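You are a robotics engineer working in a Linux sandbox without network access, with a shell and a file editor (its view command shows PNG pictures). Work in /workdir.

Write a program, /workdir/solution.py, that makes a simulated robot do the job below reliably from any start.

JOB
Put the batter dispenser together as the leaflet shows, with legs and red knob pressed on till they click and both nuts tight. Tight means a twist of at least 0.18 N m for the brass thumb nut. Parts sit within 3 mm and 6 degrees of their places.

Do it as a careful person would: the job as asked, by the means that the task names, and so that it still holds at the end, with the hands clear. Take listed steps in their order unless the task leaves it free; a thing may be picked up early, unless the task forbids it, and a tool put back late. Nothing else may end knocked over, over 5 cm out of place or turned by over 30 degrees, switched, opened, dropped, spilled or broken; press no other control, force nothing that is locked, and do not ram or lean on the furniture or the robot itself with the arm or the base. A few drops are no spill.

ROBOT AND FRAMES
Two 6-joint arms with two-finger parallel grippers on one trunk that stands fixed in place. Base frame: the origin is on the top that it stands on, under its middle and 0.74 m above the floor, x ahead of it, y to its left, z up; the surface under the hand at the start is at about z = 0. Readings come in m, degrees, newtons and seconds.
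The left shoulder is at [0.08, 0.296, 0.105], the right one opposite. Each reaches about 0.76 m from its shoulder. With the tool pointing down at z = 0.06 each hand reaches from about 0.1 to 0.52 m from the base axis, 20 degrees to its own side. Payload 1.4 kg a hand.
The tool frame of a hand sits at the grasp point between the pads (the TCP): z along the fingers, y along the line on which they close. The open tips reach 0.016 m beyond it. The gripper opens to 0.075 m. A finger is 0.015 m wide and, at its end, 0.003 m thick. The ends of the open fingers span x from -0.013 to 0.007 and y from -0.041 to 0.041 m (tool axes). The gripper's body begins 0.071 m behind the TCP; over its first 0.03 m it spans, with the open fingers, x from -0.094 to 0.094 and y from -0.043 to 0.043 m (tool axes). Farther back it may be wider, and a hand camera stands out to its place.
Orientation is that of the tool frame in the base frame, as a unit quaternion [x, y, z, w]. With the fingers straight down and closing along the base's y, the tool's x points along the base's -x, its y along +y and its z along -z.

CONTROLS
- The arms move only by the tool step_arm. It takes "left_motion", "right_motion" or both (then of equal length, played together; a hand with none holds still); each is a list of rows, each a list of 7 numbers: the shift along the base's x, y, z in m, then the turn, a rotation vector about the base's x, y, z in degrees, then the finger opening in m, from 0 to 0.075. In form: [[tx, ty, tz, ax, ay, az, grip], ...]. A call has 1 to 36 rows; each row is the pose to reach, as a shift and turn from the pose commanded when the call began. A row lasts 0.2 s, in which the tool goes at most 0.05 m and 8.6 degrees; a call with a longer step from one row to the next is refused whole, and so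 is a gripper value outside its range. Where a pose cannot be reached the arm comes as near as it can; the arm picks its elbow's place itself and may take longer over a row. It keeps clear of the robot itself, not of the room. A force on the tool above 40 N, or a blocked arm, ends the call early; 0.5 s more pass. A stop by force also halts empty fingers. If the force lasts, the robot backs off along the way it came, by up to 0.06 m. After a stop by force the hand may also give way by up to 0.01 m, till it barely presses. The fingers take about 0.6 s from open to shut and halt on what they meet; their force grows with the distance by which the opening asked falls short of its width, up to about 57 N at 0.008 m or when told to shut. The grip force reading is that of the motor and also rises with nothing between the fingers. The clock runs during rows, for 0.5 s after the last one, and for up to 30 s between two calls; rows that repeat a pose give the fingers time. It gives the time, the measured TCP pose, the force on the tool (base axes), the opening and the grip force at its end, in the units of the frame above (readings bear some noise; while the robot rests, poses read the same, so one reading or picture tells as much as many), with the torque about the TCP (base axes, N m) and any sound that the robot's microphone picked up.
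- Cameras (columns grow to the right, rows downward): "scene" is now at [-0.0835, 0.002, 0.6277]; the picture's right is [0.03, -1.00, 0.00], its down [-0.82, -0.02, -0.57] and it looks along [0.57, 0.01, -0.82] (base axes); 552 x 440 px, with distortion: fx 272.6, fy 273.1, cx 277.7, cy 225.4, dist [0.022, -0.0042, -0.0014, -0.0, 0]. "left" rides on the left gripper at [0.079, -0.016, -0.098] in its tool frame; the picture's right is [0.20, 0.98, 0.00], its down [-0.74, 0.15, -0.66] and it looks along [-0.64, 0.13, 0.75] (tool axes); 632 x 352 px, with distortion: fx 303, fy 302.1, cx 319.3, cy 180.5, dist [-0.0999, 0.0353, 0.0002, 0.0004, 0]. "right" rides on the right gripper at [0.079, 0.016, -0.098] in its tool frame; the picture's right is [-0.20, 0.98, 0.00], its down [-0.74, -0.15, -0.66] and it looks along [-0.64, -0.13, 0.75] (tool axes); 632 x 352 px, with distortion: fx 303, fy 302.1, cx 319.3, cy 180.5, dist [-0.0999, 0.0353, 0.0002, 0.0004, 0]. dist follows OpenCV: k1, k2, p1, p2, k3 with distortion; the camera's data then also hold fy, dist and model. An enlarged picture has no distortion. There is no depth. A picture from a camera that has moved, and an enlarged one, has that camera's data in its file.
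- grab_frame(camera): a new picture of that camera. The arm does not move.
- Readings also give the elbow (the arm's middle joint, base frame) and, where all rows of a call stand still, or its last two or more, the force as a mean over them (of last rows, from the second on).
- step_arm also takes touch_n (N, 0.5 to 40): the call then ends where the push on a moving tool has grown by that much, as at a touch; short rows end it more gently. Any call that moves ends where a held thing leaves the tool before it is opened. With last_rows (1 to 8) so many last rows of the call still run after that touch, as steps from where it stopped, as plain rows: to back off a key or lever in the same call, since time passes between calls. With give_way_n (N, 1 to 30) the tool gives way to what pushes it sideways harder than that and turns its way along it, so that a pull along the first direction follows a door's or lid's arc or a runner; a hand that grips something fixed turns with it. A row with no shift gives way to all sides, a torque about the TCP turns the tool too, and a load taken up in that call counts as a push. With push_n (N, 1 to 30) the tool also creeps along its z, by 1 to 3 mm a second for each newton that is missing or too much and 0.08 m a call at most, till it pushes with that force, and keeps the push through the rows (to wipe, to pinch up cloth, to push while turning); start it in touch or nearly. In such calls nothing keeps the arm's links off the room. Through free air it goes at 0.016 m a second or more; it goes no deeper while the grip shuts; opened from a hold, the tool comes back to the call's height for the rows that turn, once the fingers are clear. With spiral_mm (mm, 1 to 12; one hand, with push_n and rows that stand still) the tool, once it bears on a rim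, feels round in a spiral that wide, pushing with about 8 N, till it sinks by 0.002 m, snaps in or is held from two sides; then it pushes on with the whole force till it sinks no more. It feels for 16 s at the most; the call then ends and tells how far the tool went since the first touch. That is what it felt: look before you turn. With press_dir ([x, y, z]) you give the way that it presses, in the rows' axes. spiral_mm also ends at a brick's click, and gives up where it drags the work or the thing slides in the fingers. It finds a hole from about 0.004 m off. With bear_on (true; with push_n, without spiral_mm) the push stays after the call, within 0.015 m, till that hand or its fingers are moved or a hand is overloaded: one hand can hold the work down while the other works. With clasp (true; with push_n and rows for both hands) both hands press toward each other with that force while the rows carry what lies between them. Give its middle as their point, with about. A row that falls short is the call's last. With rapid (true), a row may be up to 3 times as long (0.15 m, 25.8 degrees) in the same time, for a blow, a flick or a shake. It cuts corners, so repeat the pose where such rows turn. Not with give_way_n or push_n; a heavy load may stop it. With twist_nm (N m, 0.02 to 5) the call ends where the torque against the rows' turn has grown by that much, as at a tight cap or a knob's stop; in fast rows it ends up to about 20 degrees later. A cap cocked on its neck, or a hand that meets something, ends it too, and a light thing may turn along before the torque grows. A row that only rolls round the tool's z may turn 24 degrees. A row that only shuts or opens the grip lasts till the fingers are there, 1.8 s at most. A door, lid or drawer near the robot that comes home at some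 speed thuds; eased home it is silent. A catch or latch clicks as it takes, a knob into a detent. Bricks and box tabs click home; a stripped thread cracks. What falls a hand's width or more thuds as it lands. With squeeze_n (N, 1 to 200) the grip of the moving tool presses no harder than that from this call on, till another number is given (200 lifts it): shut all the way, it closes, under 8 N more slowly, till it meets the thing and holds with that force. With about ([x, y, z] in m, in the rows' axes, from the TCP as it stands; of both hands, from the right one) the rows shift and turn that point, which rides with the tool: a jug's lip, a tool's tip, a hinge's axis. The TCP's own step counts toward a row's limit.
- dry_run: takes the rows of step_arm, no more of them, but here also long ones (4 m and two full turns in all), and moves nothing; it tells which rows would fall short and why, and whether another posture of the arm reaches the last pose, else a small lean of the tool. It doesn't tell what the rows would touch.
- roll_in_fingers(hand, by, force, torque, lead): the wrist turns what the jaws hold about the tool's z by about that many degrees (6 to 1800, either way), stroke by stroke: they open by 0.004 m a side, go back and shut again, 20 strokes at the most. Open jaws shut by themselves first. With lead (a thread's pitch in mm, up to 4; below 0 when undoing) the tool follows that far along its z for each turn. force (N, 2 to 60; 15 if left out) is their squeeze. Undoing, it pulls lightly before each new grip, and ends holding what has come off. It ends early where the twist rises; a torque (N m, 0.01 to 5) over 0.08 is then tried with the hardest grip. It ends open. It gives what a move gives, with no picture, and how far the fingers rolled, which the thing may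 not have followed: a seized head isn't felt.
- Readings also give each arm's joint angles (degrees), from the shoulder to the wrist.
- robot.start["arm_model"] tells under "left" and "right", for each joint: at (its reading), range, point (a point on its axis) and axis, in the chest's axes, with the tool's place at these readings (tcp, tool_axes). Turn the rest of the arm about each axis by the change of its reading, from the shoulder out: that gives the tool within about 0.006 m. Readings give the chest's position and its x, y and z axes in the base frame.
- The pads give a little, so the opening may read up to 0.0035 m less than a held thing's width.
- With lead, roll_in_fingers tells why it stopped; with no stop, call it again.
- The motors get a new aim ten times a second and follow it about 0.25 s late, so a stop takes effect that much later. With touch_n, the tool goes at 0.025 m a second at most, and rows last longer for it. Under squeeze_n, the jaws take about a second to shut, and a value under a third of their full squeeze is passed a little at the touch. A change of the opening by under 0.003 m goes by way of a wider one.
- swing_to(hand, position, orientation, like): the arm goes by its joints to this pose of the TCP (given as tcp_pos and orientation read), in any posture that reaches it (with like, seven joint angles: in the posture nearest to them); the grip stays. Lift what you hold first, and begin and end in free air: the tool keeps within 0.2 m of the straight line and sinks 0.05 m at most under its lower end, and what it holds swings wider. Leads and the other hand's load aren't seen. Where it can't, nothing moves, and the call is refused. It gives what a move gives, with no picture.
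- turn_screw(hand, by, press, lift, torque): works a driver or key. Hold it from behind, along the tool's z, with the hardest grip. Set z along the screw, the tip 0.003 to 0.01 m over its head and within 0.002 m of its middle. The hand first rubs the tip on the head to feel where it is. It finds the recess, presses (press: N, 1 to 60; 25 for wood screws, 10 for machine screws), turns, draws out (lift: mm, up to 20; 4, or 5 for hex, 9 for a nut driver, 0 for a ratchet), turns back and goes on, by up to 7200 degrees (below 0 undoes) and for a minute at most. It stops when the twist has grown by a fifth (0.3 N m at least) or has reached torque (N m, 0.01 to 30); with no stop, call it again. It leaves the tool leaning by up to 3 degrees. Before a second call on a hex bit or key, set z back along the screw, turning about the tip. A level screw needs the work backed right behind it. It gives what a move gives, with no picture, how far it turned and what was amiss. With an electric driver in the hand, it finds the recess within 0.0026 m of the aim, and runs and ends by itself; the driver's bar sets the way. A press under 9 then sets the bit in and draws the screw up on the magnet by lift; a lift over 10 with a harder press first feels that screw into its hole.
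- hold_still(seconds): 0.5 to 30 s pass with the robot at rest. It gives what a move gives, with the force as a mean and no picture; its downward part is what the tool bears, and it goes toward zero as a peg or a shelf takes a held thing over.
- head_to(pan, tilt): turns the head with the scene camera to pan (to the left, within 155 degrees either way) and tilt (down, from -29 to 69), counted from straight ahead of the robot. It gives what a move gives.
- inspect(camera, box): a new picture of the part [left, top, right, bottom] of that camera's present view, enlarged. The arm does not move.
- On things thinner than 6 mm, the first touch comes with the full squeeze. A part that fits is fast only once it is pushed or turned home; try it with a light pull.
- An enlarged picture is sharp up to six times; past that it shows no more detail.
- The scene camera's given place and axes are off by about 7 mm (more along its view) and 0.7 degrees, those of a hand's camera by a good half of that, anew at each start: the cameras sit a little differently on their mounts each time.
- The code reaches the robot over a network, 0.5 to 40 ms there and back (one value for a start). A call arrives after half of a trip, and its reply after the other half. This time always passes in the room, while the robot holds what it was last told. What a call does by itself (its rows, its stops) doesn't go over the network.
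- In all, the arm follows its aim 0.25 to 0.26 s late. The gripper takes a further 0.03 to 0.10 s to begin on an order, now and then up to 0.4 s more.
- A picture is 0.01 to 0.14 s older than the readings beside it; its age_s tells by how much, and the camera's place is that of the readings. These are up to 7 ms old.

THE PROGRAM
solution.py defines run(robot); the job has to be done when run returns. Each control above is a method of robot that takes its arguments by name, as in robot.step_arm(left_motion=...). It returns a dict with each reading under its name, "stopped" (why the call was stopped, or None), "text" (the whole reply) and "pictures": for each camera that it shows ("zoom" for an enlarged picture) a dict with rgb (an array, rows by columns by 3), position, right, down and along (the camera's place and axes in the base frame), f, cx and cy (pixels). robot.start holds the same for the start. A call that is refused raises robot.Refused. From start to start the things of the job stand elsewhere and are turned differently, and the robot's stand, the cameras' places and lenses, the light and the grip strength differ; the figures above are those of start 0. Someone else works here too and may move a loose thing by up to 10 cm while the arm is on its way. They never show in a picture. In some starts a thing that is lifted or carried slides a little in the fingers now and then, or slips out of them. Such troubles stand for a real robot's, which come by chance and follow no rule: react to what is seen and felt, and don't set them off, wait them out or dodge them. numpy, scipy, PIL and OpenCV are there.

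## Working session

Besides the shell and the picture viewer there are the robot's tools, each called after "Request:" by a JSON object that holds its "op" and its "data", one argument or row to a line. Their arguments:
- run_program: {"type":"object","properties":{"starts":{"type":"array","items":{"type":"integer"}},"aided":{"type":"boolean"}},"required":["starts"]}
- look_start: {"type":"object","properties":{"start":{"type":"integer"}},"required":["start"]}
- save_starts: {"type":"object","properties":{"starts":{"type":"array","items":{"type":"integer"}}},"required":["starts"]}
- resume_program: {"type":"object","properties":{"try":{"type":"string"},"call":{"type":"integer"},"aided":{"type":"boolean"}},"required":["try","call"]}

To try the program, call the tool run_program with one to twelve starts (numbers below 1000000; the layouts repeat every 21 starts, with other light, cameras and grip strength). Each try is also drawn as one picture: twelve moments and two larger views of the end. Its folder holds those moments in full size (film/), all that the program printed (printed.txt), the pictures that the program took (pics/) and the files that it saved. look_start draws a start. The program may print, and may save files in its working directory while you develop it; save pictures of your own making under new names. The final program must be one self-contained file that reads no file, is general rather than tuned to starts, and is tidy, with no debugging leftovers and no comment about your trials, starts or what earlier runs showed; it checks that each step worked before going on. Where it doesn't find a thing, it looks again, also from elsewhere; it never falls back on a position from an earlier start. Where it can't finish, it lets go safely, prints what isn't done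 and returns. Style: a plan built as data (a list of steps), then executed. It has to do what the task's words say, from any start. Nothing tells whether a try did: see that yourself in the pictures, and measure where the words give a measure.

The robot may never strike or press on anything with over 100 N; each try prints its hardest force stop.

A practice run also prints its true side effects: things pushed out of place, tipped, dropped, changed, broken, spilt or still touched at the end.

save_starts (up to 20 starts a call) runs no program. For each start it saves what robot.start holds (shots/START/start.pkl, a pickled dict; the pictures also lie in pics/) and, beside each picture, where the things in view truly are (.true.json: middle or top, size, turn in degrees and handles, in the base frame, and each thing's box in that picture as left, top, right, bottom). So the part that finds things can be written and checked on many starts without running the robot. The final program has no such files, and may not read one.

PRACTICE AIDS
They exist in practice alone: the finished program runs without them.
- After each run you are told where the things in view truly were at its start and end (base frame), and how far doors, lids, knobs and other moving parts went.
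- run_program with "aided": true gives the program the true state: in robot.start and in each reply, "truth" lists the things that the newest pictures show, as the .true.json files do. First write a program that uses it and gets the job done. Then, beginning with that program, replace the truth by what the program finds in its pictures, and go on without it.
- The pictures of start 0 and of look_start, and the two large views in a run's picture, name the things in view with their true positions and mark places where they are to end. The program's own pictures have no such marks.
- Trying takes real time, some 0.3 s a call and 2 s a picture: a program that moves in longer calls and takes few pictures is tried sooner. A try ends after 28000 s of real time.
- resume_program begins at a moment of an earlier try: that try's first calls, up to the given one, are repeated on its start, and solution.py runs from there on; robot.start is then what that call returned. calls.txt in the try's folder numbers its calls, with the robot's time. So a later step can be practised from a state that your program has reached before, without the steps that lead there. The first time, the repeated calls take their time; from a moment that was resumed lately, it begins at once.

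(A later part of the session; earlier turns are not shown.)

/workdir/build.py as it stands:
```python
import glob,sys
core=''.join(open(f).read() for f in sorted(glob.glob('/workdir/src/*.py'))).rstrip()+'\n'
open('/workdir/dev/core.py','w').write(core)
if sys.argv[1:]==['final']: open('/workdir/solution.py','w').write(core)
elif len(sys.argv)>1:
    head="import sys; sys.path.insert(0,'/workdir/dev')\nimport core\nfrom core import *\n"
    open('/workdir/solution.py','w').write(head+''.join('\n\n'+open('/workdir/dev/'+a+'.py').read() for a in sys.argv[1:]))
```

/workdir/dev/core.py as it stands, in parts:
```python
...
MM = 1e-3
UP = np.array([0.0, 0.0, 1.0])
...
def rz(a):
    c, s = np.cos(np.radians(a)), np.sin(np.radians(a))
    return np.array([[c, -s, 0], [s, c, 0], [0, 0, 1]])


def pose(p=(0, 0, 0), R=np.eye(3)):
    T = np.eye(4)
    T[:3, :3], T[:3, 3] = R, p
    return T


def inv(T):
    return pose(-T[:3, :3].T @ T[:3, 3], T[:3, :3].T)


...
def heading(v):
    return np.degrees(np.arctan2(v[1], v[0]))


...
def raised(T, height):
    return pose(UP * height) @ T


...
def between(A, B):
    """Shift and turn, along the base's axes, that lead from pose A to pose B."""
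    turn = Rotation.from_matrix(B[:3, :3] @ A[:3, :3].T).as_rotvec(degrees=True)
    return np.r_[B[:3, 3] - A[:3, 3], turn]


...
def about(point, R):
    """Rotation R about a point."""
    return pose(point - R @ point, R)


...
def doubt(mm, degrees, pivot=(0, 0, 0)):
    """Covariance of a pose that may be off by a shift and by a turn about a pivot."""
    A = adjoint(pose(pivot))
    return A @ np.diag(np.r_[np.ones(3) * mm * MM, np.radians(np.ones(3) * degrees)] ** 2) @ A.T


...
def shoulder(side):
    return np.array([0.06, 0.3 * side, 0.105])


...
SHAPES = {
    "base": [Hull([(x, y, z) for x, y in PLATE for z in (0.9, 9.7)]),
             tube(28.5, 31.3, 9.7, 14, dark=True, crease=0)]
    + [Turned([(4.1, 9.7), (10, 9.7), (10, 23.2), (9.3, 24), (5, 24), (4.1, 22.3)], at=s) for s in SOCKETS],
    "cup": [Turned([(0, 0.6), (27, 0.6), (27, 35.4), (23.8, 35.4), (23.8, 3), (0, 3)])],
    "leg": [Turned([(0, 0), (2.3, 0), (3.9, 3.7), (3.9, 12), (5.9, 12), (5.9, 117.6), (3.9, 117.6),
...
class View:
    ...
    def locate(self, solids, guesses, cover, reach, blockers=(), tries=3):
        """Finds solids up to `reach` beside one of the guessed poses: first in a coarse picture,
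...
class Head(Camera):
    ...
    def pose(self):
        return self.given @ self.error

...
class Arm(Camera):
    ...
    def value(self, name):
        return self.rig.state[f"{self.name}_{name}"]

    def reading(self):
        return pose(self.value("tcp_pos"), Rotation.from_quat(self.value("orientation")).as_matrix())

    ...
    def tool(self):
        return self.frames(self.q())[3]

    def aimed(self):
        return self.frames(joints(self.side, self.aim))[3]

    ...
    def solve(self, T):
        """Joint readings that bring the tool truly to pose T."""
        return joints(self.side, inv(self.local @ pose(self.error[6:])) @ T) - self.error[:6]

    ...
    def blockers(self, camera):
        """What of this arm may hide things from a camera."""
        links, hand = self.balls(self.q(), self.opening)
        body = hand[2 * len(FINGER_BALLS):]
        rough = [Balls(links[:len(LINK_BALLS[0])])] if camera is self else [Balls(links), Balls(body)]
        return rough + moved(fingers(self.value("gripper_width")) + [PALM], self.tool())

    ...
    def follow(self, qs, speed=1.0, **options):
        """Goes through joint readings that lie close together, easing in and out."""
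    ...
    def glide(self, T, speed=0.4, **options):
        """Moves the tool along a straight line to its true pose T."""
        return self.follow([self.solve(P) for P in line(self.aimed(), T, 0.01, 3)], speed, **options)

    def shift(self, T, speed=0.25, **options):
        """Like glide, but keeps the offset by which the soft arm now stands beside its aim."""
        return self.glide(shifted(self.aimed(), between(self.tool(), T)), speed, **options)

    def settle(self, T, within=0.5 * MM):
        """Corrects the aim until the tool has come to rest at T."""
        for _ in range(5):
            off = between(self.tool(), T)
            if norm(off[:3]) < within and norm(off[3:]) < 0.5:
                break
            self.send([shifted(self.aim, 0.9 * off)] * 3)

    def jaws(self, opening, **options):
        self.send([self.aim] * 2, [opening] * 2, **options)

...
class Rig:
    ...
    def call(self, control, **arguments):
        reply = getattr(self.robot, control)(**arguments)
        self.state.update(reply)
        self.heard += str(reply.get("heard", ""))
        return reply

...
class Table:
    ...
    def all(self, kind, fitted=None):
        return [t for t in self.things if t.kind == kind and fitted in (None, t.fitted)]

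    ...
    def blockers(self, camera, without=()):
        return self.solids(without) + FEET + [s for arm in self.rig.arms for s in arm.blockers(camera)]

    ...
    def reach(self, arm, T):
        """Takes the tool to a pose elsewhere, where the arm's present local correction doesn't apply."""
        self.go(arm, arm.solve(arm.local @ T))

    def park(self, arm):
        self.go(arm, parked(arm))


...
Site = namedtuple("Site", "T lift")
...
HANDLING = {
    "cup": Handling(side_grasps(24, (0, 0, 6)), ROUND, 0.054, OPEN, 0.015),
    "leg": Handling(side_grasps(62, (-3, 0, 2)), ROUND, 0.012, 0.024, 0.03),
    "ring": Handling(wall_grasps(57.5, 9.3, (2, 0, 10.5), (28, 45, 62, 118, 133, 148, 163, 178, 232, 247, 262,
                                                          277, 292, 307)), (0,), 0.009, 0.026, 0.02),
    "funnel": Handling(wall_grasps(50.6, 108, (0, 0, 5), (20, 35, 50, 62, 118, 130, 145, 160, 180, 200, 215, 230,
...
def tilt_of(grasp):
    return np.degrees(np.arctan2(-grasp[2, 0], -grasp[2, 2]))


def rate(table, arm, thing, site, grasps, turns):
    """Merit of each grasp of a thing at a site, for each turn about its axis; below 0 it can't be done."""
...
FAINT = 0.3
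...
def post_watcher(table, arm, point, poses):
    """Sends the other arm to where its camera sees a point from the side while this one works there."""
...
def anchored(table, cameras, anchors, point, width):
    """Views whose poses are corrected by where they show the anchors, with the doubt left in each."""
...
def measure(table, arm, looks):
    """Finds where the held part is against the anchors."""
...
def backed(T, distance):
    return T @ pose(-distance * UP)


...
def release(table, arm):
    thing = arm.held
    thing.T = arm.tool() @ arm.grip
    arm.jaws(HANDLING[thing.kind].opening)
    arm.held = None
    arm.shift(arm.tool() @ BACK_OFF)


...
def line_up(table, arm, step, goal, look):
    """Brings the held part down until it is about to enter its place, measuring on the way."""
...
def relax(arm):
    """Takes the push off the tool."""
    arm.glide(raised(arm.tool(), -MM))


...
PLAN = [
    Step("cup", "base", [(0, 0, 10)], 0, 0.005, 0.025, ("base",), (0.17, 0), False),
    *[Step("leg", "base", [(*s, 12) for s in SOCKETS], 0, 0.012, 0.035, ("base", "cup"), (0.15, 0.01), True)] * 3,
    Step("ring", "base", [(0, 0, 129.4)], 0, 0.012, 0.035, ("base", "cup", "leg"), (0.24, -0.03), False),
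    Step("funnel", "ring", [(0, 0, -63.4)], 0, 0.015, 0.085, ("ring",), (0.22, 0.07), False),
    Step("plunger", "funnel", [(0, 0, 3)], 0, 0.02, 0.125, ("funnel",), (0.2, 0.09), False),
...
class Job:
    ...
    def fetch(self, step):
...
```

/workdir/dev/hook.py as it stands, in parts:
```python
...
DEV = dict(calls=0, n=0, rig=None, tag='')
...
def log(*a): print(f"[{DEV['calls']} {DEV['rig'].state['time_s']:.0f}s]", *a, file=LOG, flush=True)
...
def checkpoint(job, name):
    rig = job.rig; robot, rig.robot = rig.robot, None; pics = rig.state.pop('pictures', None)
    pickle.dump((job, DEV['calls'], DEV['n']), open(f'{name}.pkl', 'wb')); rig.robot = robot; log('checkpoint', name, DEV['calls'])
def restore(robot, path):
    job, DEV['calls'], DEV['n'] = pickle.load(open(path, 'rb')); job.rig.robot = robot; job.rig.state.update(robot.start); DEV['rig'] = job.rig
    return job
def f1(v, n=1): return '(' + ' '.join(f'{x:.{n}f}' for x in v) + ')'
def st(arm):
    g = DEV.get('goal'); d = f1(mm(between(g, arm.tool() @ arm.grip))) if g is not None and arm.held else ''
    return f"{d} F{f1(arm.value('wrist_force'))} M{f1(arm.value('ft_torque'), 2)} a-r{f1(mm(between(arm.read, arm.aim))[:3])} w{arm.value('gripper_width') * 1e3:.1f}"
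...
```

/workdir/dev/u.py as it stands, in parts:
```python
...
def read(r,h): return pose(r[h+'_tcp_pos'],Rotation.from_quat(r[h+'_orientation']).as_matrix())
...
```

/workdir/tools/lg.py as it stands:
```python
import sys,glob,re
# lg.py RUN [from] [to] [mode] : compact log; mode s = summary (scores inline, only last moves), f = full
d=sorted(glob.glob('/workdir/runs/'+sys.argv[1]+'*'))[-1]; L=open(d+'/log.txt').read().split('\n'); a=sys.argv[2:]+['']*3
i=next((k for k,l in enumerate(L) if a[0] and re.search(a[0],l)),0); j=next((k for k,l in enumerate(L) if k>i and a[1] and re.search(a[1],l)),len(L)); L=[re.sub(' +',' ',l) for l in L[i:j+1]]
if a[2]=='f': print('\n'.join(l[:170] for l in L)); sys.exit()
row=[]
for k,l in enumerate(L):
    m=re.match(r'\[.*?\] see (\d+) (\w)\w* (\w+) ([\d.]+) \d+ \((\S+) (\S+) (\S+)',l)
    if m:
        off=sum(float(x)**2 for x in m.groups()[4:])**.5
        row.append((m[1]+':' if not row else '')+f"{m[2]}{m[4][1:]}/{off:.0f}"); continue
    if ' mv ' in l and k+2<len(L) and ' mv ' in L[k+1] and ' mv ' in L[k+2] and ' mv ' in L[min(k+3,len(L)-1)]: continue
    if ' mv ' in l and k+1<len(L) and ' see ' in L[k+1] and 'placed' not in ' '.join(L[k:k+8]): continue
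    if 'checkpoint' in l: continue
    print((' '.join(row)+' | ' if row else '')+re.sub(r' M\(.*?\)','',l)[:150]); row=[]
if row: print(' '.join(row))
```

```bash
cd /workdir && cat > dev/e5.py <<'EOF'
def swing(table, arm, thing, goal, grasp):
    turns = np.arange(-180, 180, 5.) + heading(goal[:3, 3] - shoulder(arm.side)) - heading((goal @ grasp)[:3, 0] * -1)
    ok = rate(table, arm, thing, Site(goal, 0.01), [grasp], turns)[0] > 0.25
    runs = [r for r in np.split(np.arange(len(ok)), np.flatnonzero(~ok)) if ok[r].any()]
    r = max(runs, key=lambda r: ok[r].sum()); r = r[ok[r]]
    return turns[r[-1]], turns[r[0]]
def truth(job):
    r = job.rig.call('grab_frame', camera='scene')
    log('truth', [(t['centre'], t['yaw'], t['tilt'], {k: v for k, v in t.items() if k not in ('name', 'centre', 'size', 'yaw', 'tilt', 'box', 'foot_top_z')}) for t in r.get('truth', []) if 'nut' in t['name'] and t['centre'][2] > .1])
def run(robot):
    DEV['keep'] = 1
    job = restore(robot, f'/workdir/runs/021_start16/s7.pkl'); table = job.table; rig = job.rig
    for a in rig.arms: a.read = a.reading()
    step = PLAN[8]._replace(anchors=('funnel', 'bar', 'plunger'))
    arm, goal = job.fetch(step)
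    thing, anchors = arm.held, [t for kind in step.anchors for t in table.all(kind, True)]
    hi, lo = swing(table, arm, thing, goal, inv(arm.grip)); log('swing', hi, lo)
    goal, last = goal @ pose(R=rz(hi)), goal @ pose(R=rz(lo))
    table.reach(arm, raised(goal, step.drop) @ inv(arm.grip))
    point, end = goal[:3, 3] + UP * (step.entry + step.view[1]), goal @ inv(arm.grip)
    cameras = post_watcher(table, arm, point + 0.006 * UP, [goal @ pose(R=rz(-a)) @ inv(arm.grip) for a in np.linspace(0, hi - lo, 5)]) + [arm, rig.head]
    look = lambda: anchored(table, cameras, anchors, point, step.view[0])
    line_up(table, arm, step, goal, look); job.x = (arm, goal, hi - lo, cameras, anchors, point); checkpoint(job, 'n1')
    start = arm.aimed()
    for d in (.004, .008, .012, .016):
        arm.glide(raised(start, -d), .1); truth(job)
        if arm.tool()[2, 3] - arm.aimed()[2, 3] > .004: break
    measure(table, arm, look())
    c = (arm.tool() @ arm.grip)[:3, 3]; start = arm.aimed()
    for a in np.linspace(0, hi - lo, 5)[1:]:
        arm.glide(about(c, rz(-a)) @ start, .4); truth(job)
    measure(table, arm, look()); checkpoint(job, 'n2')
EOF
python3 build.py hook e5
```

```text
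(no output)
```

Request:
{"op": "resume_program", "data": {
  "try": "021_start16",
  "call": 331,
  "aided": true
}}

```text
start 16: the program crashed; ended at 545 s after 14 calls; force stops 0; side effects: doser nut2 is still touched; picture: runs/022_start16/film.png
truly, at the start (base frame, m): dispenser base middle [0.272, 0.068, 0.012], turned 4.0 degrees; drip cup middle [0.344, 0.543, 0.018], turned -35.0 degrees; carrier ring middle [0.246, 0.305, 0.014], turned -60.0 degrees; batter funnel middle [0.421, -0.244, 0.07], turned -90.0 degrees; valve plunger middle [0.433, 0.221, 0.078], turned -88.0 degrees; guide bar middle [0.361, -0.078, 0.005], turned 167.0 degrees; dispenser leg middle [0.428, 0.365, 0.075], turned -88.0 degrees; dispenser leg middle [0.43, 0.317, 0.075], turned -88.0 degrees; dispenser leg middle [0.431, 0.269, 0.075], turned -88.0 degrees; brass thumb nut middle [0.26, -0.158, 0.007], turned -146.0 degrees; brass thumb nut middle [0.281, -0.413, 0.007], turned 140.0 degrees; red plunger knob middle [0.501, -0.012, 0.013], turned 92.0 degrees; drying block middle [0.431, 0.293, 0.011], turned -88.0 degrees; funnel rest middle [0.421, -0.199, 0.038], turned -80.0 degrees; dispenser leaflet middle [0.579, 0.35, 0.133], turned -90.0 degrees
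truly, at the end (base frame, m): dispenser base middle [0.272, 0.068, 0.012], turned 4.0 degrees; drip cup middle [0.273, 0.057, 0.028], turned -122.0 degrees; carrier ring middle [0.274, 0.067, 0.144], turned 4.0 degrees; batter funnel middle [0.319, 0.061, 0.137], turned 3.0 degrees; valve plunger middle [0.274, 0.058, 0.146], turned -98.0 degrees; guide bar middle [0.274, 0.058, 0.187], turned -87.0 degrees; dispenser leg middle [0.212, 0.024, 0.077], turned -147.0 degrees; dispenser leg middle [0.268, 0.128, 0.077], turned -115.0 degrees; brass thumb nut middle [0.26, -0.158, 0.007], turned -146.0 degrees; brass thumb nut middle [0.261, 0.113, 0.231], turned -65.0 degrees; red plunger knob middle [0.501, -0.012, 0.013], turned 92.0 degrees; drying block middle [0.43, 0.293, 0.011], turned -88.0 degrees; funnel rest middle [0.418, -0.198, 0.038], turned -82.0 degrees; dispenser leaflet middle [0.579, 0.35, 0.133], turned -90.0 degrees
Traceback (most recent call last):
  File "solution.py", line 98, in run
    table.reach(arm, raised(goal, step.drop) @ inv(arm.grip))
    ~~~~~~~~~~~^^^^^^^^^^^^^^^^^^^^^^^^^^^^^^^^^^^^^^^^^^^^^^
  File "/workdir/dev/core.py", line 960, in reach
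    self.go(arm, arm.solve(arm.local @ T))
    ~~~~~~~^^^^^^^^^^^^^^^^^^^^^^^^^^^^^^^
  File "/workdir/dev/core.py", line 951, in go
    raise Setback(f"out of the {arm.name} arm's reach")
core.Setback: out of the right arm's reach
```

```bash
cd /workdir && sed -i 's/Site(goal, 0.01), \[grasp\]/Site(goal, lift), [grasp]/; s/def swing(table, arm, thing, goal, grasp)/def swing(table, arm, thing, goal, grasp, lift)/; s/swing(table, arm, thing, goal, inv(arm.grip))/swing(table, arm, thing, goal, inv(arm.grip), step.drop)/' dev/e5.py && python3 build.py hook e5
```

```text
(no output)
```

Request:
{"op": "resume_program", "data": {
  "try": "021_start16",
  "call": 331,
  "aided": true
}}

```text
start 16: the program ran to its end; ended at 579 s after 47 calls; force stops 0; side effects: doser nut2 is still touched; picture: runs/023_start16/film.png
truly, at the start (base frame, m): dispenser base middle [0.272, 0.068, 0.012], turned 4.0 degrees; drip cup middle [0.344, 0.543, 0.018], turned -35.0 degrees; carrier ring middle [0.246, 0.305, 0.014], turned -60.0 degrees; batter funnel middle [0.421, -0.244, 0.07], turned -90.0 degrees; valve plunger middle [0.433, 0.221, 0.078], turned -88.0 degrees; guide bar middle [0.361, -0.078, 0.005], turned 167.0 degrees; dispenser leg middle [0.428, 0.365, 0.075], turned -88.0 degrees; dispenser leg middle [0.43, 0.317, 0.075], turned -88.0 degrees; dispenser leg middle [0.431, 0.269, 0.075], turned -88.0 degrees; brass thumb nut middle [0.26, -0.158, 0.007], turned -146.0 degrees; brass thumb nut middle [0.281, -0.413, 0.007], turned 140.0 degrees; red plunger knob middle [0.501, -0.012, 0.013], turned 92.0 degrees; drying block middle [0.431, 0.293, 0.011], turned -88.0 degrees; funnel rest middle [0.421, -0.199, 0.038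], turned -80.0 degrees; dispenser leaflet middle [0.579, 0.35, 0.133], turned -90.0 degrees
truly, at the end (base frame, m): dispenser base middle [0.272, 0.068, 0.012], turned 4.0 degrees; drip cup middle [0.273, 0.057, 0.028], turned -122.0 degrees; carrier ring middle [0.273, 0.067, 0.144], turned 4.0 degrees; batter funnel middle [0.317, 0.062, 0.137], turned 3.0 degrees; valve plunger middle [0.272, 0.059, 0.146], turned -99.0 degrees; guide bar middle [0.272, 0.059, 0.187], turned -87.0 degrees; dispenser leg middle [0.212, 0.024, 0.077], turned -147.0 degrees; dispenser leg middle [0.268, 0.128, 0.077], turned -115.0 degrees; brass thumb nut middle [0.26, -0.158, 0.007], turned -146.0 degrees; brass thumb nut middle [0.269, 0.12, 0.204], turned -92.0 degrees; red plunger knob middle [0.501, -0.012, 0.013], turned 92.0 degrees; drying block middle [0.43, 0.293, 0.011], turned -88.0 degrees; funnel rest middle [0.418, -0.198, 0.038], turned -82.0 degrees; dispenser leaflet middle [0.579, 0.35, 0.133], turned -90.0 degrees
```

```bash
cd /workdir && python3 tools/lg.py 023_start16 '' '' f | cut -c1-170
```

```text
[331 516s] HOLD nut 1.09 right 34 [270, 60]
[333 524s] see 203 right 1solids 0.49 123 (-10.3 -4.5 -1.3 0.1 0.0 -0.0)
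[335 527s] see 204 right 1solids 0.47 155 (-2.7 -0.3 -0.9 -0.0 0.1 -0.0)
[338 530s] see 205 right 1solids 0.50 183 (-0.3 0.1 0.2 -0.1 0.2 -0.0)
[341 533s] see 206 right 1solids 0.51 189 (0.2 0.2 0.2 -0.2 0.2 0.0)
[346 540s] picked F(-0.6 0.2 -2.4) M(-0.03 -0.07 0.00) a-r(2.9 0.5 3.0) w24.4 off (0.5 0.0 -0.2 -0.0 0.1 -0.0)
[348 549s] swing 22.96258019947716 -27.03741980052284
[350 552s] see 207 right 12solids 0.56 508 (7.9 1.4 0.8 0.1 -0.3 -0.9)
[351 552s] see 208 scene 12solids 0.47 872 (0.5 1.6 -0.7 0.1 0.0 0.0)
[351 552s] see 209 right nut 0.46 97 (0.5 -1.1 -0.4 0.6 -0.3 -0.0)
[351 552s] see 210 scene nut 0.24 30 (-0.2 0.6 -0.5 0.1 -0.1 0.0)
[351 552s] measured True (-9.3 -0.3 34.4 0.7 0.1 0.9) slid (0.9 -0.5 -0.1 0.1 -0.6 -0.1) local (-7.9 -1.5 -0.8 -0.1 0.3 0.9)
[352 556s] mv 4 (0.7 -0.1 32.9 0.3 0.2 0.1) F(-1.0 -1.9 -2.6) M(0.02 -0.01 -0.02) a-r(-0.3 -0.5 -0.9) w24.4
[353 557s] mv 5 (-0.1 0.0 18.8 -0.7 0.5 0.2) F(1.5 2.1 1.1) M(-0.03 0.06 0.03) a-r(-0.5 -0.8 4.3) w24.4
[354 559s] mv 3 (0.8 -0.3 20.3 -0.4 -0.2 -0.1) F(5.8 9.2 7.4) M(-0.06 0.15 0.00) a-r(-1.2 -0.7 4.0) w24.4
[355 559s] see 211 right 12solids 0.54 686 (-2.1 0.7 1.5 0.1 -0.3 0.2)
[356 559s] see 212 scene 12solids 0.47 892 (0.3 1.6 -0.5 0.1 -0.0 0.0)
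[356 559s] see 213 right nut 0.44 94 (0.1 -0.0 -0.0 0.0 -0.1 -0.0)
[356 559s] see 214 scene nut 0.48 17 (0.2 -1.1 0.7 -0.2 0.1 -0.0)
[356 559s] measured True (2.5 -1.1 19.7 -0.6 -0.0 -0.3) slid (0.5 -0.0 -0.7 0.0 0.2 0.0) local (-5.6 -2.0 -2.3 -0.2 0.6 0.8)
[357 563s] mv 4 (1.1 -1.2 15.5 -0.2 0.1 -0.1) F(6.4 9.0 6.9) M(-0.15 0.03 -0.02) a-r(-1.7 -0.2 4.0) w24.4
[358 564s] mv 3 (-0.2 -0.6 13.6 -0.2 0.1 -0.1) F(1.5 2.4 0.6) M(-0.01 0.02 0.03) a-r(-1.6 0.4 4.4) w24.4
[358 564s] checkpoint n1 358
[359 565s] mv 4 (0.1 -0.1 10.0 0.0 0.1 -0.0) F(2.8 2.9 2.2) M(-0.04 0.05 0.00) a-r(-1.9 -0.1 4.0) w24.4
[360 565s] reply grab_frame None {'taken': ''}
[360 565s] truth [([0.27, 0.119, 0.209], -43.0, 1, {})]
[361 567s] mv 4 (-0.4 0.2 6.1 0.0 0.3 -0.1) F(2.1 2.4 0.6) M(0.08 0.14 0.02) a-r(-1.4 -0.4 3.9) w24.4
[362 567s] reply grab_frame None {'taken': ''}
[362 567s] truth [([0.269, 0.119, 0.205], -43.0, 1, {})]
[363 568s] mv 4 (-0.9 0.5 5.7 0.6 0.2 -0.3) F(1.9 2.4 2.1) M(-0.13 0.28 -0.06) a-r(-0.8 -0.4 0.2) w24.4
[364 568s] reply grab_frame None {'taken': ''}
[364 568s] truth [([0.269, 0.119, 0.205], -43.0, 0, {})]
[365 569s] mv 4 (-1.2 0.7 5.6 1.1 0.1 -0.5) F(2.3 2.7 2.9) M(-0.16 0.30 -0.03) a-r(-0.4 -0.2 -3.6) w24.4
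[366 569s] reply grab_frame None {'taken': ''}
[366 569s] truth [([0.269, 0.119, 0.205], -43.0, 0, {})]
[367 569s] see 215 right 12solids 0.47 782 (-1.5 1.2 -0.7 -0.2 0.2 0.8)
[368 569s] see 216 scene 12solids 0.45 809 (-0.5 2.2 -0.4 0.0 0.0 0.1)
[368 569s] see 217 right nut 0.42 94 (-0.2 -0.3 0.1 -1.2 0.2 0.0)
[368 569s] see 218 scene nut 0.57 17 (0.6 0.7 0.2 0.1 0.1 -0.0)
[368 569s] measured True (0.4 1.0 6.6 0.5 -0.1 -1.3) slid (-0.3 -0.0 0.4 -0.1 1.0 0.1) local (-3.8 -3.4 -1.4 0.0 0.3 -0.0)
[369 573s] mv 6 (1.2 0.2 5.9 0.5 0.0 -13.2) F(0.7 -2.3 -0.4) M(0.00 0.09 0.03) a-r(-1.0 -0.5 -3.2) w24.4
[370 573s] reply grab_frame None {'taken': ''}
[370 573s] truth [([0.269, 0.12, 0.205], -54.0, 0, {})]
[371 575s] mv 6 (1.6 -0.2 6.0 0.6 -0.2 -25.5) F(-0.1 -2.4 -0.5) M(0.08 0.12 0.06) a-r(-1.6 -0.0 -3.4) w24.4
[372 575s] reply grab_frame None {'taken': ''}
[372 575s] truth [([0.269, 0.12, 0.205], -67.0, 0, {})]
[373 577s] mv 6 (1.9 -0.8 6.1 0.6 -0.1 -38.3) F(-0.5 -4.5 -3.7) M(0.01 0.04 0.09) a-r(-2.3 0.8 -3.5) w24.4
[374 577s] reply grab_frame None {'taken': ''}
[374 577s] truth [([0.269, 0.12, 0.204], -79.0, 0, {})]
[375 578s] mv 6 (1.7 -1.0 6.1 0.3 -0.2 -50.9) F(-0.8 -3.5 -3.4) M(0.20 0.09 0.01) a-r(-2.3 1.1 -3.5) w24.4
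[376 578s] reply grab_frame None {'taken': ''}
[376 578s] truth [([0.269, 0.12, 0.204], -92.0, 0, {})]
[377 578s] see 219 right 12solids 0.50 679 (-3.5 -1.9 2.3 -0.1 0.7 -0.9)
[378 578s] see 220 scene 12solids 0.45 653 (-1.1 2.9 -1.0 0.1 0.1 0.1)
[378 578s] see 221 right nut 0.44 92 (-0.2 -0.3 0.0 -0.7 0.9 -0.0)
[378 578s] see 222 scene nut 0.44 47 (0.3 0.5 -0.1 0.0 -0.1 0.0)
[378 578s] measured True (4.4 1.2 4.1 -0.2 -0.5 -50.0) slid (0.0 -0.1 0.3 0.0 1.0 0.0) local (-1.4 -1.7 -3.8 0.1 -0.3 0.9)
[378 578s] checkpoint n2 378
```

```bash
cd /workdir && python3 - <<'EOF'
s=open('dev/e5.py').read(); s=s[:s.index('def run')]
open('dev/n.py','w').write(s)
EOF
cat > dev/e6.py <<'EOF'
def tr(job):
    r = job.rig.call('grab_frame', camera='scene')
    T = {t['name']: t for t in r['truth'] if t['centre'][2] > .1}
    return T.get('brass thumb nut'), T.get('batter funnel')
def run(robot):
    DEV['keep'] = 1
    job = restore(robot, f'/workdir/runs/023_start16/n2.pkl'); table = job.table; rig = job.rig
    arm, goal, span, cameras, anchors, point = job.x
    for a in rig.arms: a.read = a.reading()
    nut = arm.held; relax(arm); release(table, arm); nut.fitted = True
    for a in rig.arms:
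        if a is not arm: table.park(a)
    nut.T = pose(np.r_[goal[:2, 3], goal[2, 3] + .006])
    opts = [(swing(table, arm, nut, nut.T, g, 0.004), g) for g in HANDLING['nut'].grasps[5:]]
    log([(round(tilt_of(g)), round(s[0] - s[1])) for s, g in opts])
    (hi, lo), grasp = max(opts, key=lambda o: o[0][0] - o[0][1] - .3 * tilt_of(o[1]))
    at = lambda a: nut.T @ pose(R=rz(a)) @ grasp
    table.reach(arm, backed(at(hi), .03))
    def centre(a):
        v = arm.look(nut.T[:3, 3] + .006 * UP, .06)
        s = v.locate(SHAPES['nut'], [nut.T], doubt(3, .3), .008, table.blockers(arm, [nut]))
        if s.score > FAINT: arm.local = pose(nut.T[:3, 3] - s.T[:3, 3]) @ arm.local
    centre(hi); arm.shift(at(hi)); total = 0
    for k in range(30):
        centre(hi); arm.settle(at(hi), 1 * MM); l0 = arm.local
        arm.jaws(0, squeeze_n=20); n, f = tr(job); log('grip', st(arm), 'gf', arm.value('grasp_force'), n and (n['centre'], n['yaw'], n['tilt']))
        start, c = raised(arm.aimed(), -.002), nut.T[:3, 3]
        arm.follow([arm.solve(about(c, rz(-a)) @ start) for a in np.linspace(0, hi - lo, 30)], .8)
        n1, f = tr(job); log('end ', st(arm), 'lag', f1(between(arm.read, arm.aim)[3:]), n1 and (n1['centre'], n1['yaw'], n1['tilt']), f and (f['centre'], f['yaw'], f['tilt']))
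        arm.jaws(.04)
        arm.follow([arm.solve(about(c, rz(-a)) @ raised(start, .002)) for a in np.linspace(hi - lo, 0, 30)], 1)
        if n and n1:
            d = (n['yaw'] - n1['yaw']) % 360; total += d; log('stroke', k, d, total); nut.T[2, 3] = goal[2, 3] + n1['centre'][2] - .1985
            job.x = (arm, nut, grasp, hi, lo); checkpoint(job, f'k{k}')
            if d < hi - lo - 30 or d > 300: break
EOF
python3 build.py hook n e6
```

```text
(no output)
```

Request:
{"op": "resume_program", "data": {
  "try": "023_start16",
  "call": 378,
  "aided": true
}}

```text
start 16: the program crashed; ended at 584 s after 3 calls; force stops 0; side effects: none; picture: runs/024_start16/film.png
truly, at the start (base frame, m): dispenser base middle [0.272, 0.068, 0.012], turned 4.0 degrees; drip cup middle [0.344, 0.543, 0.018], turned -35.0 degrees; carrier ring middle [0.246, 0.305, 0.014], turned -60.0 degrees; batter funnel middle [0.421, -0.244, 0.07], turned -90.0 degrees; valve plunger middle [0.433, 0.221, 0.078], turned -88.0 degrees; guide bar middle [0.361, -0.078, 0.005], turned 167.0 degrees; dispenser leg middle [0.428, 0.365, 0.075], turned -88.0 degrees; dispenser leg middle [0.43, 0.317, 0.075], turned -88.0 degrees; dispenser leg middle [0.431, 0.269, 0.075], turned -88.0 degrees; brass thumb nut middle [0.26, -0.158, 0.007], turned -146.0 degrees; brass thumb nut middle [0.281, -0.413, 0.007], turned 140.0 degrees; red plunger knob middle [0.501, -0.012, 0.013], turned 92.0 degrees; drying block middle [0.431, 0.293, 0.011], turned -88.0 degrees; funnel rest middle [0.421, -0.199, 0.038], turned -80.0 degrees; dispenser leaflet middle [0.579, 0.35, 0.133], turned -90.0 degrees
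truly, at the end (base frame, m): dispenser base middle [0.272, 0.068, 0.012], turned 4.0 degrees; drip cup middle [0.273, 0.057, 0.028], turned -122.0 degrees; carrier ring middle [0.273, 0.067, 0.144], turned 4.0 degrees; batter funnel middle [0.317, 0.062, 0.137], turned 3.0 degrees; valve plunger middle [0.272, 0.059, 0.146], turned -99.0 degrees; guide bar middle [0.272, 0.059, 0.187], turned -87.0 degrees; dispenser leg middle [0.212, 0.024, 0.077], turned -147.0 degrees; dispenser leg middle [0.268, 0.128, 0.077], turned -115.0 degrees; brass thumb nut middle [0.26, -0.158, 0.007], turned -146.0 degrees; brass thumb nut middle [0.269, 0.12, 0.204], turned -92.0 degrees; red plunger knob middle [0.501, -0.012, 0.013], turned 92.0 degrees; drying block middle [0.43, 0.293, 0.011], turned -88.0 degrees; funnel rest middle [0.418, -0.198, 0.038], turned -82.0 degrees; dispenser leaflet middle [0.579, 0.35, 0.133], turned -90.0 degrees
Traceback (most recent call last):
  File "solution.py", line 104, in run
    opts = [(swing(table, arm, nut, nut.T, g, 0.004), g) for g in HANDLING['nut'].grasps[5:]]
             ~~~~~^^^^^^^^^^^^^^^^^^^^^^^^^^^^^^^^^^
  File "solution.py", line 84, in swing
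    r = max(runs, key=lambda r: ok[r].sum()); r = r[ok[r]]
ValueError: max() iterable argument is empty
```

```bash
cd /workdir && grep -v "reply grab" runs/024_start16/log.txt | cut -c1-190 | head -120
```

```text
(no output)
```

```bash
cd /workdir && sed -i 's/    r = max(runs, key/    if not runs: return 0, 0\n    r = max(runs, key/' dev/n.py && python3 build.py hook n e6
```

```text
(no output)
```

Request:
{"op": "resume_program", "data": {
  "try": "023_start16",
  "call": 378,
  "aided": true
}}

```text
start 16: the program ran to its end; ended at 908 s after 224 calls; force stops 0; side effects: none; picture: runs/025_start16/film.png
truly, at the start (base frame, m): dispenser base middle [0.272, 0.068, 0.012], turned 4.0 degrees; drip cup middle [0.344, 0.543, 0.018], turned -35.0 degrees; carrier ring middle [0.246, 0.305, 0.014], turned -60.0 degrees; batter funnel middle [0.421, -0.244, 0.07], turned -90.0 degrees; valve plunger middle [0.433, 0.221, 0.078], turned -88.0 degrees; guide bar middle [0.361, -0.078, 0.005], turned 167.0 degrees; dispenser leg middle [0.428, 0.365, 0.075], turned -88.0 degrees; dispenser leg middle [0.43, 0.317, 0.075], turned -88.0 degrees; dispenser leg middle [0.431, 0.269, 0.075], turned -88.0 degrees; brass thumb nut middle [0.26, -0.158, 0.007], turned -146.0 degrees; brass thumb nut middle [0.281, -0.413, 0.007], turned 140.0 degrees; red plunger knob middle [0.501, -0.012, 0.013], turned 92.0 degrees; drying block middle [0.431, 0.293, 0.011], turned -88.0 degrees; funnel rest middle [0.421, -0.199, 0.038], turned -80.0 degrees; dispenser leaflet middle [0.579, 0.35, 0.133], turned -90.0 degrees
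truly, at the end (base frame, m): dispenser base middle [0.272, 0.068, 0.012], turned 4.0 degrees; drip cup middle [0.273, 0.057, 0.028], turned -122.0 degrees; carrier ring middle [0.273, 0.068, 0.144], turned 4.0 degrees; batter funnel middle [0.318, 0.062, 0.137], turned 3.0 degrees; valve plunger middle [0.274, 0.06, 0.146], turned -97.0 degrees; guide bar middle [0.274, 0.06, 0.187], turned -87.0 degrees; dispenser leg middle [0.212, 0.024, 0.077], turned -147.0 degrees; dispenser leg middle [0.268, 0.128, 0.077], turned -115.0 degrees; brass thumb nut middle [0.26, -0.158, 0.007], turned -146.0 degrees; brass thumb nut middle [0.27, 0.121, 0.199], turned -55.0 degrees; red plunger knob middle [0.501, -0.012, 0.013], turned 92.0 degrees; drying block middle [0.43, 0.293, 0.011], turned -88.0 degrees; funnel rest middle [0.418, -0.198, 0.038], turned -82.0 degrees; dispenser leaflet middle [0.579, 0.35, 0.133], turned -90.0 degrees
```

```bash
cd /workdir && grep -v "reply grab\|checkp" runs/025_start16/log.txt | cut -c1-190 | sed 's/a-r//; s/\[0\.//g' | (head -24; echo ...; tail -32)
```

```text
[381 584s] [(28, 0), (34, 45), (40, 75), (45, 95), (49, 85), (54, 75), (60, 80), (68, 80)]
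[383 588s]    see 223 right nut 0.45 184 (5.8 1.3 1.7 -0.0 -0.0 0.0)
[385 590s]    see 224 right nut 0.50 188 (-3.0 -1.6 0.4 0.1 -0.1 -0.0)
[390 596s] grip  F(3.6 3.2 2.9) M(-0.12 0.09 -0.01) (-2.5 -1.2 2.3) w25.1 gf 17.3 (268, 0.12, 0.204], -91.0, 0)
[392 600s] end   F(-0.5 -4.9 0.2) M(0.00 -0.01 0.07) (0.7 1.4 -0.6) w25.1 lag (-0.5 -0.6 -0.6) (268, 0.121, 0.204], 175.0, 0) (317, 0.063, 0.137], 4.0, 0)
[394 604s] stroke 0 94.0 94.0
[395 604s]    see 225 right nut 0.47 184 (1.6 3.1 -0.7 0.1 -0.0 -0.0)
[399 609s] grip  F(-1.7 -2.7 0.8) M(0.10 -0.07 -0.01) (-1.0 0.9 2.1) w25.1 gf 16.0 (268, 0.121, 0.204], 175.0, 0)
[401 613s] end   F(-2.4 -10.5 0.3) M(0.13 -0.03 0.07) (0.2 2.7 -1.0) w25.1 lag (-0.1 -0.5 -0.5) (268, 0.121, 0.204], 80.0, 0) (317, 0.063, 0.137], 4.0, 0)
[403 618s] stroke 1 95.0 189.0
[404 618s]    see 226 right nut 0.51 188 (0.2 -0.3 -0.1 0.2 -0.0 -0.0)
[408 623s] grip  F(-0.2 -0.2 -0.2) M(0.04 -0.07 0.01) (-0.8 0.2 2.6) w25.0 gf 16.7 (268, 0.121, 0.204], 80.0, 0)
[410 627s] end   F(-2.2 -3.6 0.3) M(-0.06 -0.03 0.05) (0.1 2.0 -0.4) w25.0 lag (-0.3 -0.2 -0.6) (269, 0.121, 0.204], -14.0, 0) (317, 0.063, 0.137], 4.0, 0)
[412 631s] stroke 2 94.0 283.0
[413 631s]    see 227 right nut 0.53 188 (0.4 -0.1 -0.2 0.2 -0.0 0.0)
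[416 635s] grip  F(-7.0 -6.2 -0.1) M(0.05 -0.11 -0.08) (-1.2 0.3 2.9) w24.8 gf 16.8 (269, 0.121, 0.204], -14.0, 0)
[418 639s] end   F(-1.9 -7.9 0.4) M(-0.03 0.02 0.13) (0.9 1.6 -0.6) w24.8 lag (-0.4 -0.1 -0.7) (269, 0.121, 0.203], -108.0, 0) (317, 0.063, 0.137], 3.0, 0)
[420 644s] stroke 3 94.0 377.0
[421 644s]    see 228 right nut 0.50 189 (0.5 -1.3 1.2 0.1 -0.0 -0.0)
[427 651s] grip  F(1.6 0.2 0.7) M(0.01 -0.01 -0.03) (-1.3 0.1 3.9) w24.8 gf 16.6 (269, 0.121, 0.203], -108.0, 0)
[429 655s] end   F(-2.6 -7.2 -0.3) M(0.15 0.02 0.08) (1.6 1.1 0.8) w24.8 lag (-0.2 -0.7 -0.4) (269, 0.121, 0.203], 159.0, 0) (317, 0.063, 0.137], 3.0, 0)
[431 660s] stroke 4 93.0 470.0
[432 660s]    see 229 right nut 0.47 186 (0.5 -0.0 -0.7 0.1 -0.0 0.0)
[435 664s] grip  F(-3.5 -2.2 0.0) M(0.09 -0.02 -0.04) (-0.1 -0.0 2.6) w25.0 gf 16.9 (269, 0.121, 0.203], 159.0, 0)
...
[526 798s]    see 239 right nut 0.56 184 (-0.3 0.3 0.0 0.1 0.0 -0.0)
[528 801s] grip  F(-6.0 -5.5 -1.7) M(0.12 0.05 -0.03) (1.3 -0.2 4.4) w24.8 gf 17.4 (27, 0.121, 0.201], -58.0, 0)
[530 805s] end   F(-1.1 -10.7 -0.2) M(0.30 0.07 0.12) (-2.8 2.8 1.0) w24.8 lag (-0.1 0.1 0.5) (27, 0.121, 0.2], -154.0, 0) (317, 0.062, 0.137], 3.0, 0)
[532 810s] stroke 15 96.0 1504.0
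[533 810s]    see 240 right nut 0.52 182 (-0.0 -1.2 1.0 0.0 -0.1 -0.0)
[536 813s] grip  F(-1.9 -2.7 0.0) M(0.08 -0.01 -0.03) (-0.2 0.3 1.3) w25.0 gf 16.5 (27, 0.121, 0.2], -153.0, 0)
[538 817s] end   F(-1.0 -7.9 0.2) M(0.01 -0.03 0.08) (-2.1 2.6 -2.0) w25.0 lag (-0.1 0.5 -0.3) (27, 0.121, 0.2], 113.0, 0) (318, 0.062, 0.137], 3.0, 0)
[540 821s] stroke 16 94.0 1598.0
[541 821s]    see 241 right nut 0.56 185 (-0.3 1.7 -0.2 0.2 -0.0 -0.0)
[548 829s] grip  F(-3.4 -3.6 -0.2) M(0.15 -0.04 0.00) (0.9 1.1 3.2) w25.0 gf 16.3 (269, 0.119, 0.2], 113.0, 0)
[550 834s] end   F(1.7 5.4 6.4) M(-0.03 0.13 0.04) (-3.1 5.2 -0.9) w25.0 lag (-0.0 0.1 0.1) (27, 0.121, 0.2], 18.0, 0) (317, 0.062, 0.137], 3.0, 0)
[552 838s] stroke 17 95.0 1693.0
[553 838s]    see 242 right nut 0.53 179 (-0.4 0.3 -0.6 0.1 0.0 -0.0)
[557 843s] grip  F(5.7 5.7 5.2) M(0.01 0.01 0.08) (0.3 0.3 1.8) w24.8 gf 17.0 (271, 0.121, 0.2], 18.0, 0)
[559 847s] end   F(0.0 -4.9 0.0) M(0.17 -0.02 0.08) (-3.2 4.7 -0.8) w24.8 lag (0.0 0.3 0.2) (271, 0.121, 0.199], -78.0, 0) (318, 0.062, 0.137], 3.0, 0)
[561 851s] stroke 18 96.0 1789.0
[562 851s]    see 243 right nut 0.55 179 (-0.2 -0.2 0.9 0.1 -0.0 -0.0)
[566 856s] grip  F(1.4 1.2 3.2) M(-0.09 0.06 -0.01) (-1.2 -0.1 0.4) w24.8 gf 15.9 (27, 0.121, 0.199], -78.0, 0)
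[568 860s] end   F(1.2 -3.0 -0.3) M(0.13 -0.05 0.11) (-4.2 5.2 -2.7) w24.8 lag (-0.1 0.7 0.2) (27, 0.121, 0.199], -172.0, 0) (318, 0.062, 0.137], 3.0, 0)
[570 864s] stroke 19 94.0 1883.0
[571 864s]    see 244 right nut 0.53 177 (0.5 -0.8 -0.3 0.1 -0.0 -0.0)
[578 872s] grip  F(-0.3 -0.2 0.0) M(0.04 -0.07 -0.02) (-1.4 0.4 2.0) w25.0 gf 16.3 (271, 0.121, 0.199], -172.0, 0)
[580 876s] end   F(-1.0 -10.7 -0.3) M(0.19 0.06 0.12) (-2.2 4.6 -0.7) w24.8 lag (-0.0 0.0 0.1) (271, 0.121, 0.199], 94.0, 0) (318, 0.062, 0.137], 3.0, 0)
[582 880s] stroke 20 94.0 1977.0
[583 880s]    see 245 right nut 0.58 177 (0.1 0.8 -0.3 0.1 -0.0 0.0)
[590 888s] grip  F(-2.6 -1.5 0.5) M(0.09 -0.06 0.04) (-1.4 0.6 1.9) w25.0 gf 16.4 (271, 0.121, 0.199], 94.0, 0)
[592 892s] end   F(-0.4 -5.4 -0.1) M(-0.04 -0.04 0.02) (-3.9 5.3 -1.4) w24.7 lag (-0.0 0.5 0.2) (271, 0.121, 0.199], 3.0, 0) (318, 0.062, 0.137], 3.0, 0)
[594 897s] stroke 21 91.0 2068.0
[595 897s]    see 246 right nut 0.49 163 (0.7 0.1 -0.5 0.1 0.1 -0.0)
[598 900s] grip  F(-2.1 -1.4 0.0) M(0.11 -0.06 -0.03) (0.2 0.5 2.4) w25.1 gf 15.8 (271, 0.121, 0.199], 3.0, 0)
[600 904s] end   F(1.5 -4.8 0.6) M(0.05 0.02 0.16) (-7.3 2.9 -1.1) w25.1 lag (-0.1 0.9 0.1) (27, 0.121, 0.199], -55.0, 0) (318, 0.062, 0.137], 2.0, 0)
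[602 908s] stroke 22 58.0 2126.0
```

```bash
cd /workdir
cat > dev/e7.py <<'EOF'
def tr(job):
    r = job.rig.call('grab_frame', camera='scene')
    T = {t['name']: t for t in r['truth'] if t['centre'][2] > .1}
    return T.get('brass thumb nut'), T.get('batter funnel')
def run(robot):
    job = restore(robot, f'/workdir/runs/025_start16/k21.pkl'); table = job.table; rig = job.rig
    arm, nut, grasp, hi, lo = job.x
    for a in rig.arms: a.read = a.reading()
    at = lambda a: nut.T @ pose(R=rz(a)) @ grasp
    def centre(a):
        v = arm.look(nut.T[:3, 3] + .006 * UP, .06)
        s = v.locate(SHAPES['nut'], [nut.T], doubt(3, .3), .008, table.blockers(arm, [nut]))
        if s.score > FAINT: arm.local = pose(nut.T[:3, 3] - s.T[:3, 3]) @ arm.local
    for k in range(3):
        centre(hi); arm.settle(at(hi), 1 * MM)
        arm.jaws(0, squeeze_n=200); n, f = tr(job); log('grip', st(arm), 'gf', arm.value('grasp_force'), n['yaw'])
        start, c = raised(arm.aimed(), -.002), nut.T[:3, 3]
        for a in np.arange(8, hi - lo, 8):
            arm.glide(about(c, rz(-a)) @ start, .5)
            n, f = tr(job); log(a, st(arm), 'lag', f1(between(arm.read, arm.aim)[3:]), n and n['yaw'], f and (f['centre'], f['yaw'], f['tilt']), rig.heard)
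        arm.jaws(.04)
        if rig.heard.count('crack'): break
        arm.follow([arm.solve(about(c, rz(-b)) @ raised(start, .002)) for b in np.linspace(a, 0, 30)], 1)
EOF
python3 build.py hook e7
```

```text
(no output)
```

Request:
{"op": "resume_program", "data": {
  "try": "025_start16",
  "call": 594,
  "aided": true
}}

```text
start 16: the program ran to its end; ended at 978 s after 94 calls; force stops 0; side effects: none; picture: runs/026_start16/film.png
truly, at the start (base frame, m): dispenser base middle [0.272, 0.068, 0.012], turned 4.0 degrees; drip cup middle [0.344, 0.543, 0.018], turned -35.0 degrees; carrier ring middle [0.246, 0.305, 0.014], turned -60.0 degrees; batter funnel middle [0.421, -0.244, 0.07], turned -90.0 degrees; valve plunger middle [0.433, 0.221, 0.078], turned -88.0 degrees; guide bar middle [0.361, -0.078, 0.005], turned 167.0 degrees; dispenser leg middle [0.428, 0.365, 0.075], turned -88.0 degrees; dispenser leg middle [0.43, 0.317, 0.075], turned -88.0 degrees; dispenser leg middle [0.431, 0.269, 0.075], turned -88.0 degrees; brass thumb nut middle [0.26, -0.158, 0.007], turned -146.0 degrees; brass thumb nut middle [0.281, -0.413, 0.007], turned 140.0 degrees; red plunger knob middle [0.501, -0.012, 0.013], turned 92.0 degrees; drying block middle [0.431, 0.293, 0.011], turned -88.0 degrees; funnel rest middle [0.421, -0.199, 0.038], turned -80.0 degrees; dispenser leaflet middle [0.579, 0.35, 0.133], turned -90.0 degrees
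truly, at the end (base frame, m): dispenser base middle [0.272, 0.068, 0.012], turned 4.0 degrees; drip cup middle [0.273, 0.057, 0.028], turned -122.0 degrees; carrier ring middle [0.273, 0.068, 0.144], turned 4.0 degrees; batter funnel middle [0.317, 0.062, 0.137], turned 3.0 degrees; valve plunger middle [0.272, 0.06, 0.146], turned -99.0 degrees; guide bar middle [0.272, 0.061, 0.187], turned -88.0 degrees; dispenser leg middle [0.212, 0.024, 0.077], turned -147.0 degrees; dispenser leg middle [0.268, 0.128, 0.077], turned -115.0 degrees; brass thumb nut middle [0.26, -0.158, 0.007], turned -146.0 degrees; brass thumb nut middle [0.269, 0.12, 0.199], turned -92.0 degrees; red plunger knob middle [0.501, -0.012, 0.013], turned 92.0 degrees; drying block middle [0.43, 0.293, 0.011], turned -88.0 degrees; funnel rest middle [0.418, -0.198, 0.038], turned -82.0 degrees; dispenser leaflet middle [0.579, 0.35, 0.133], turned -90.0 degrees
```

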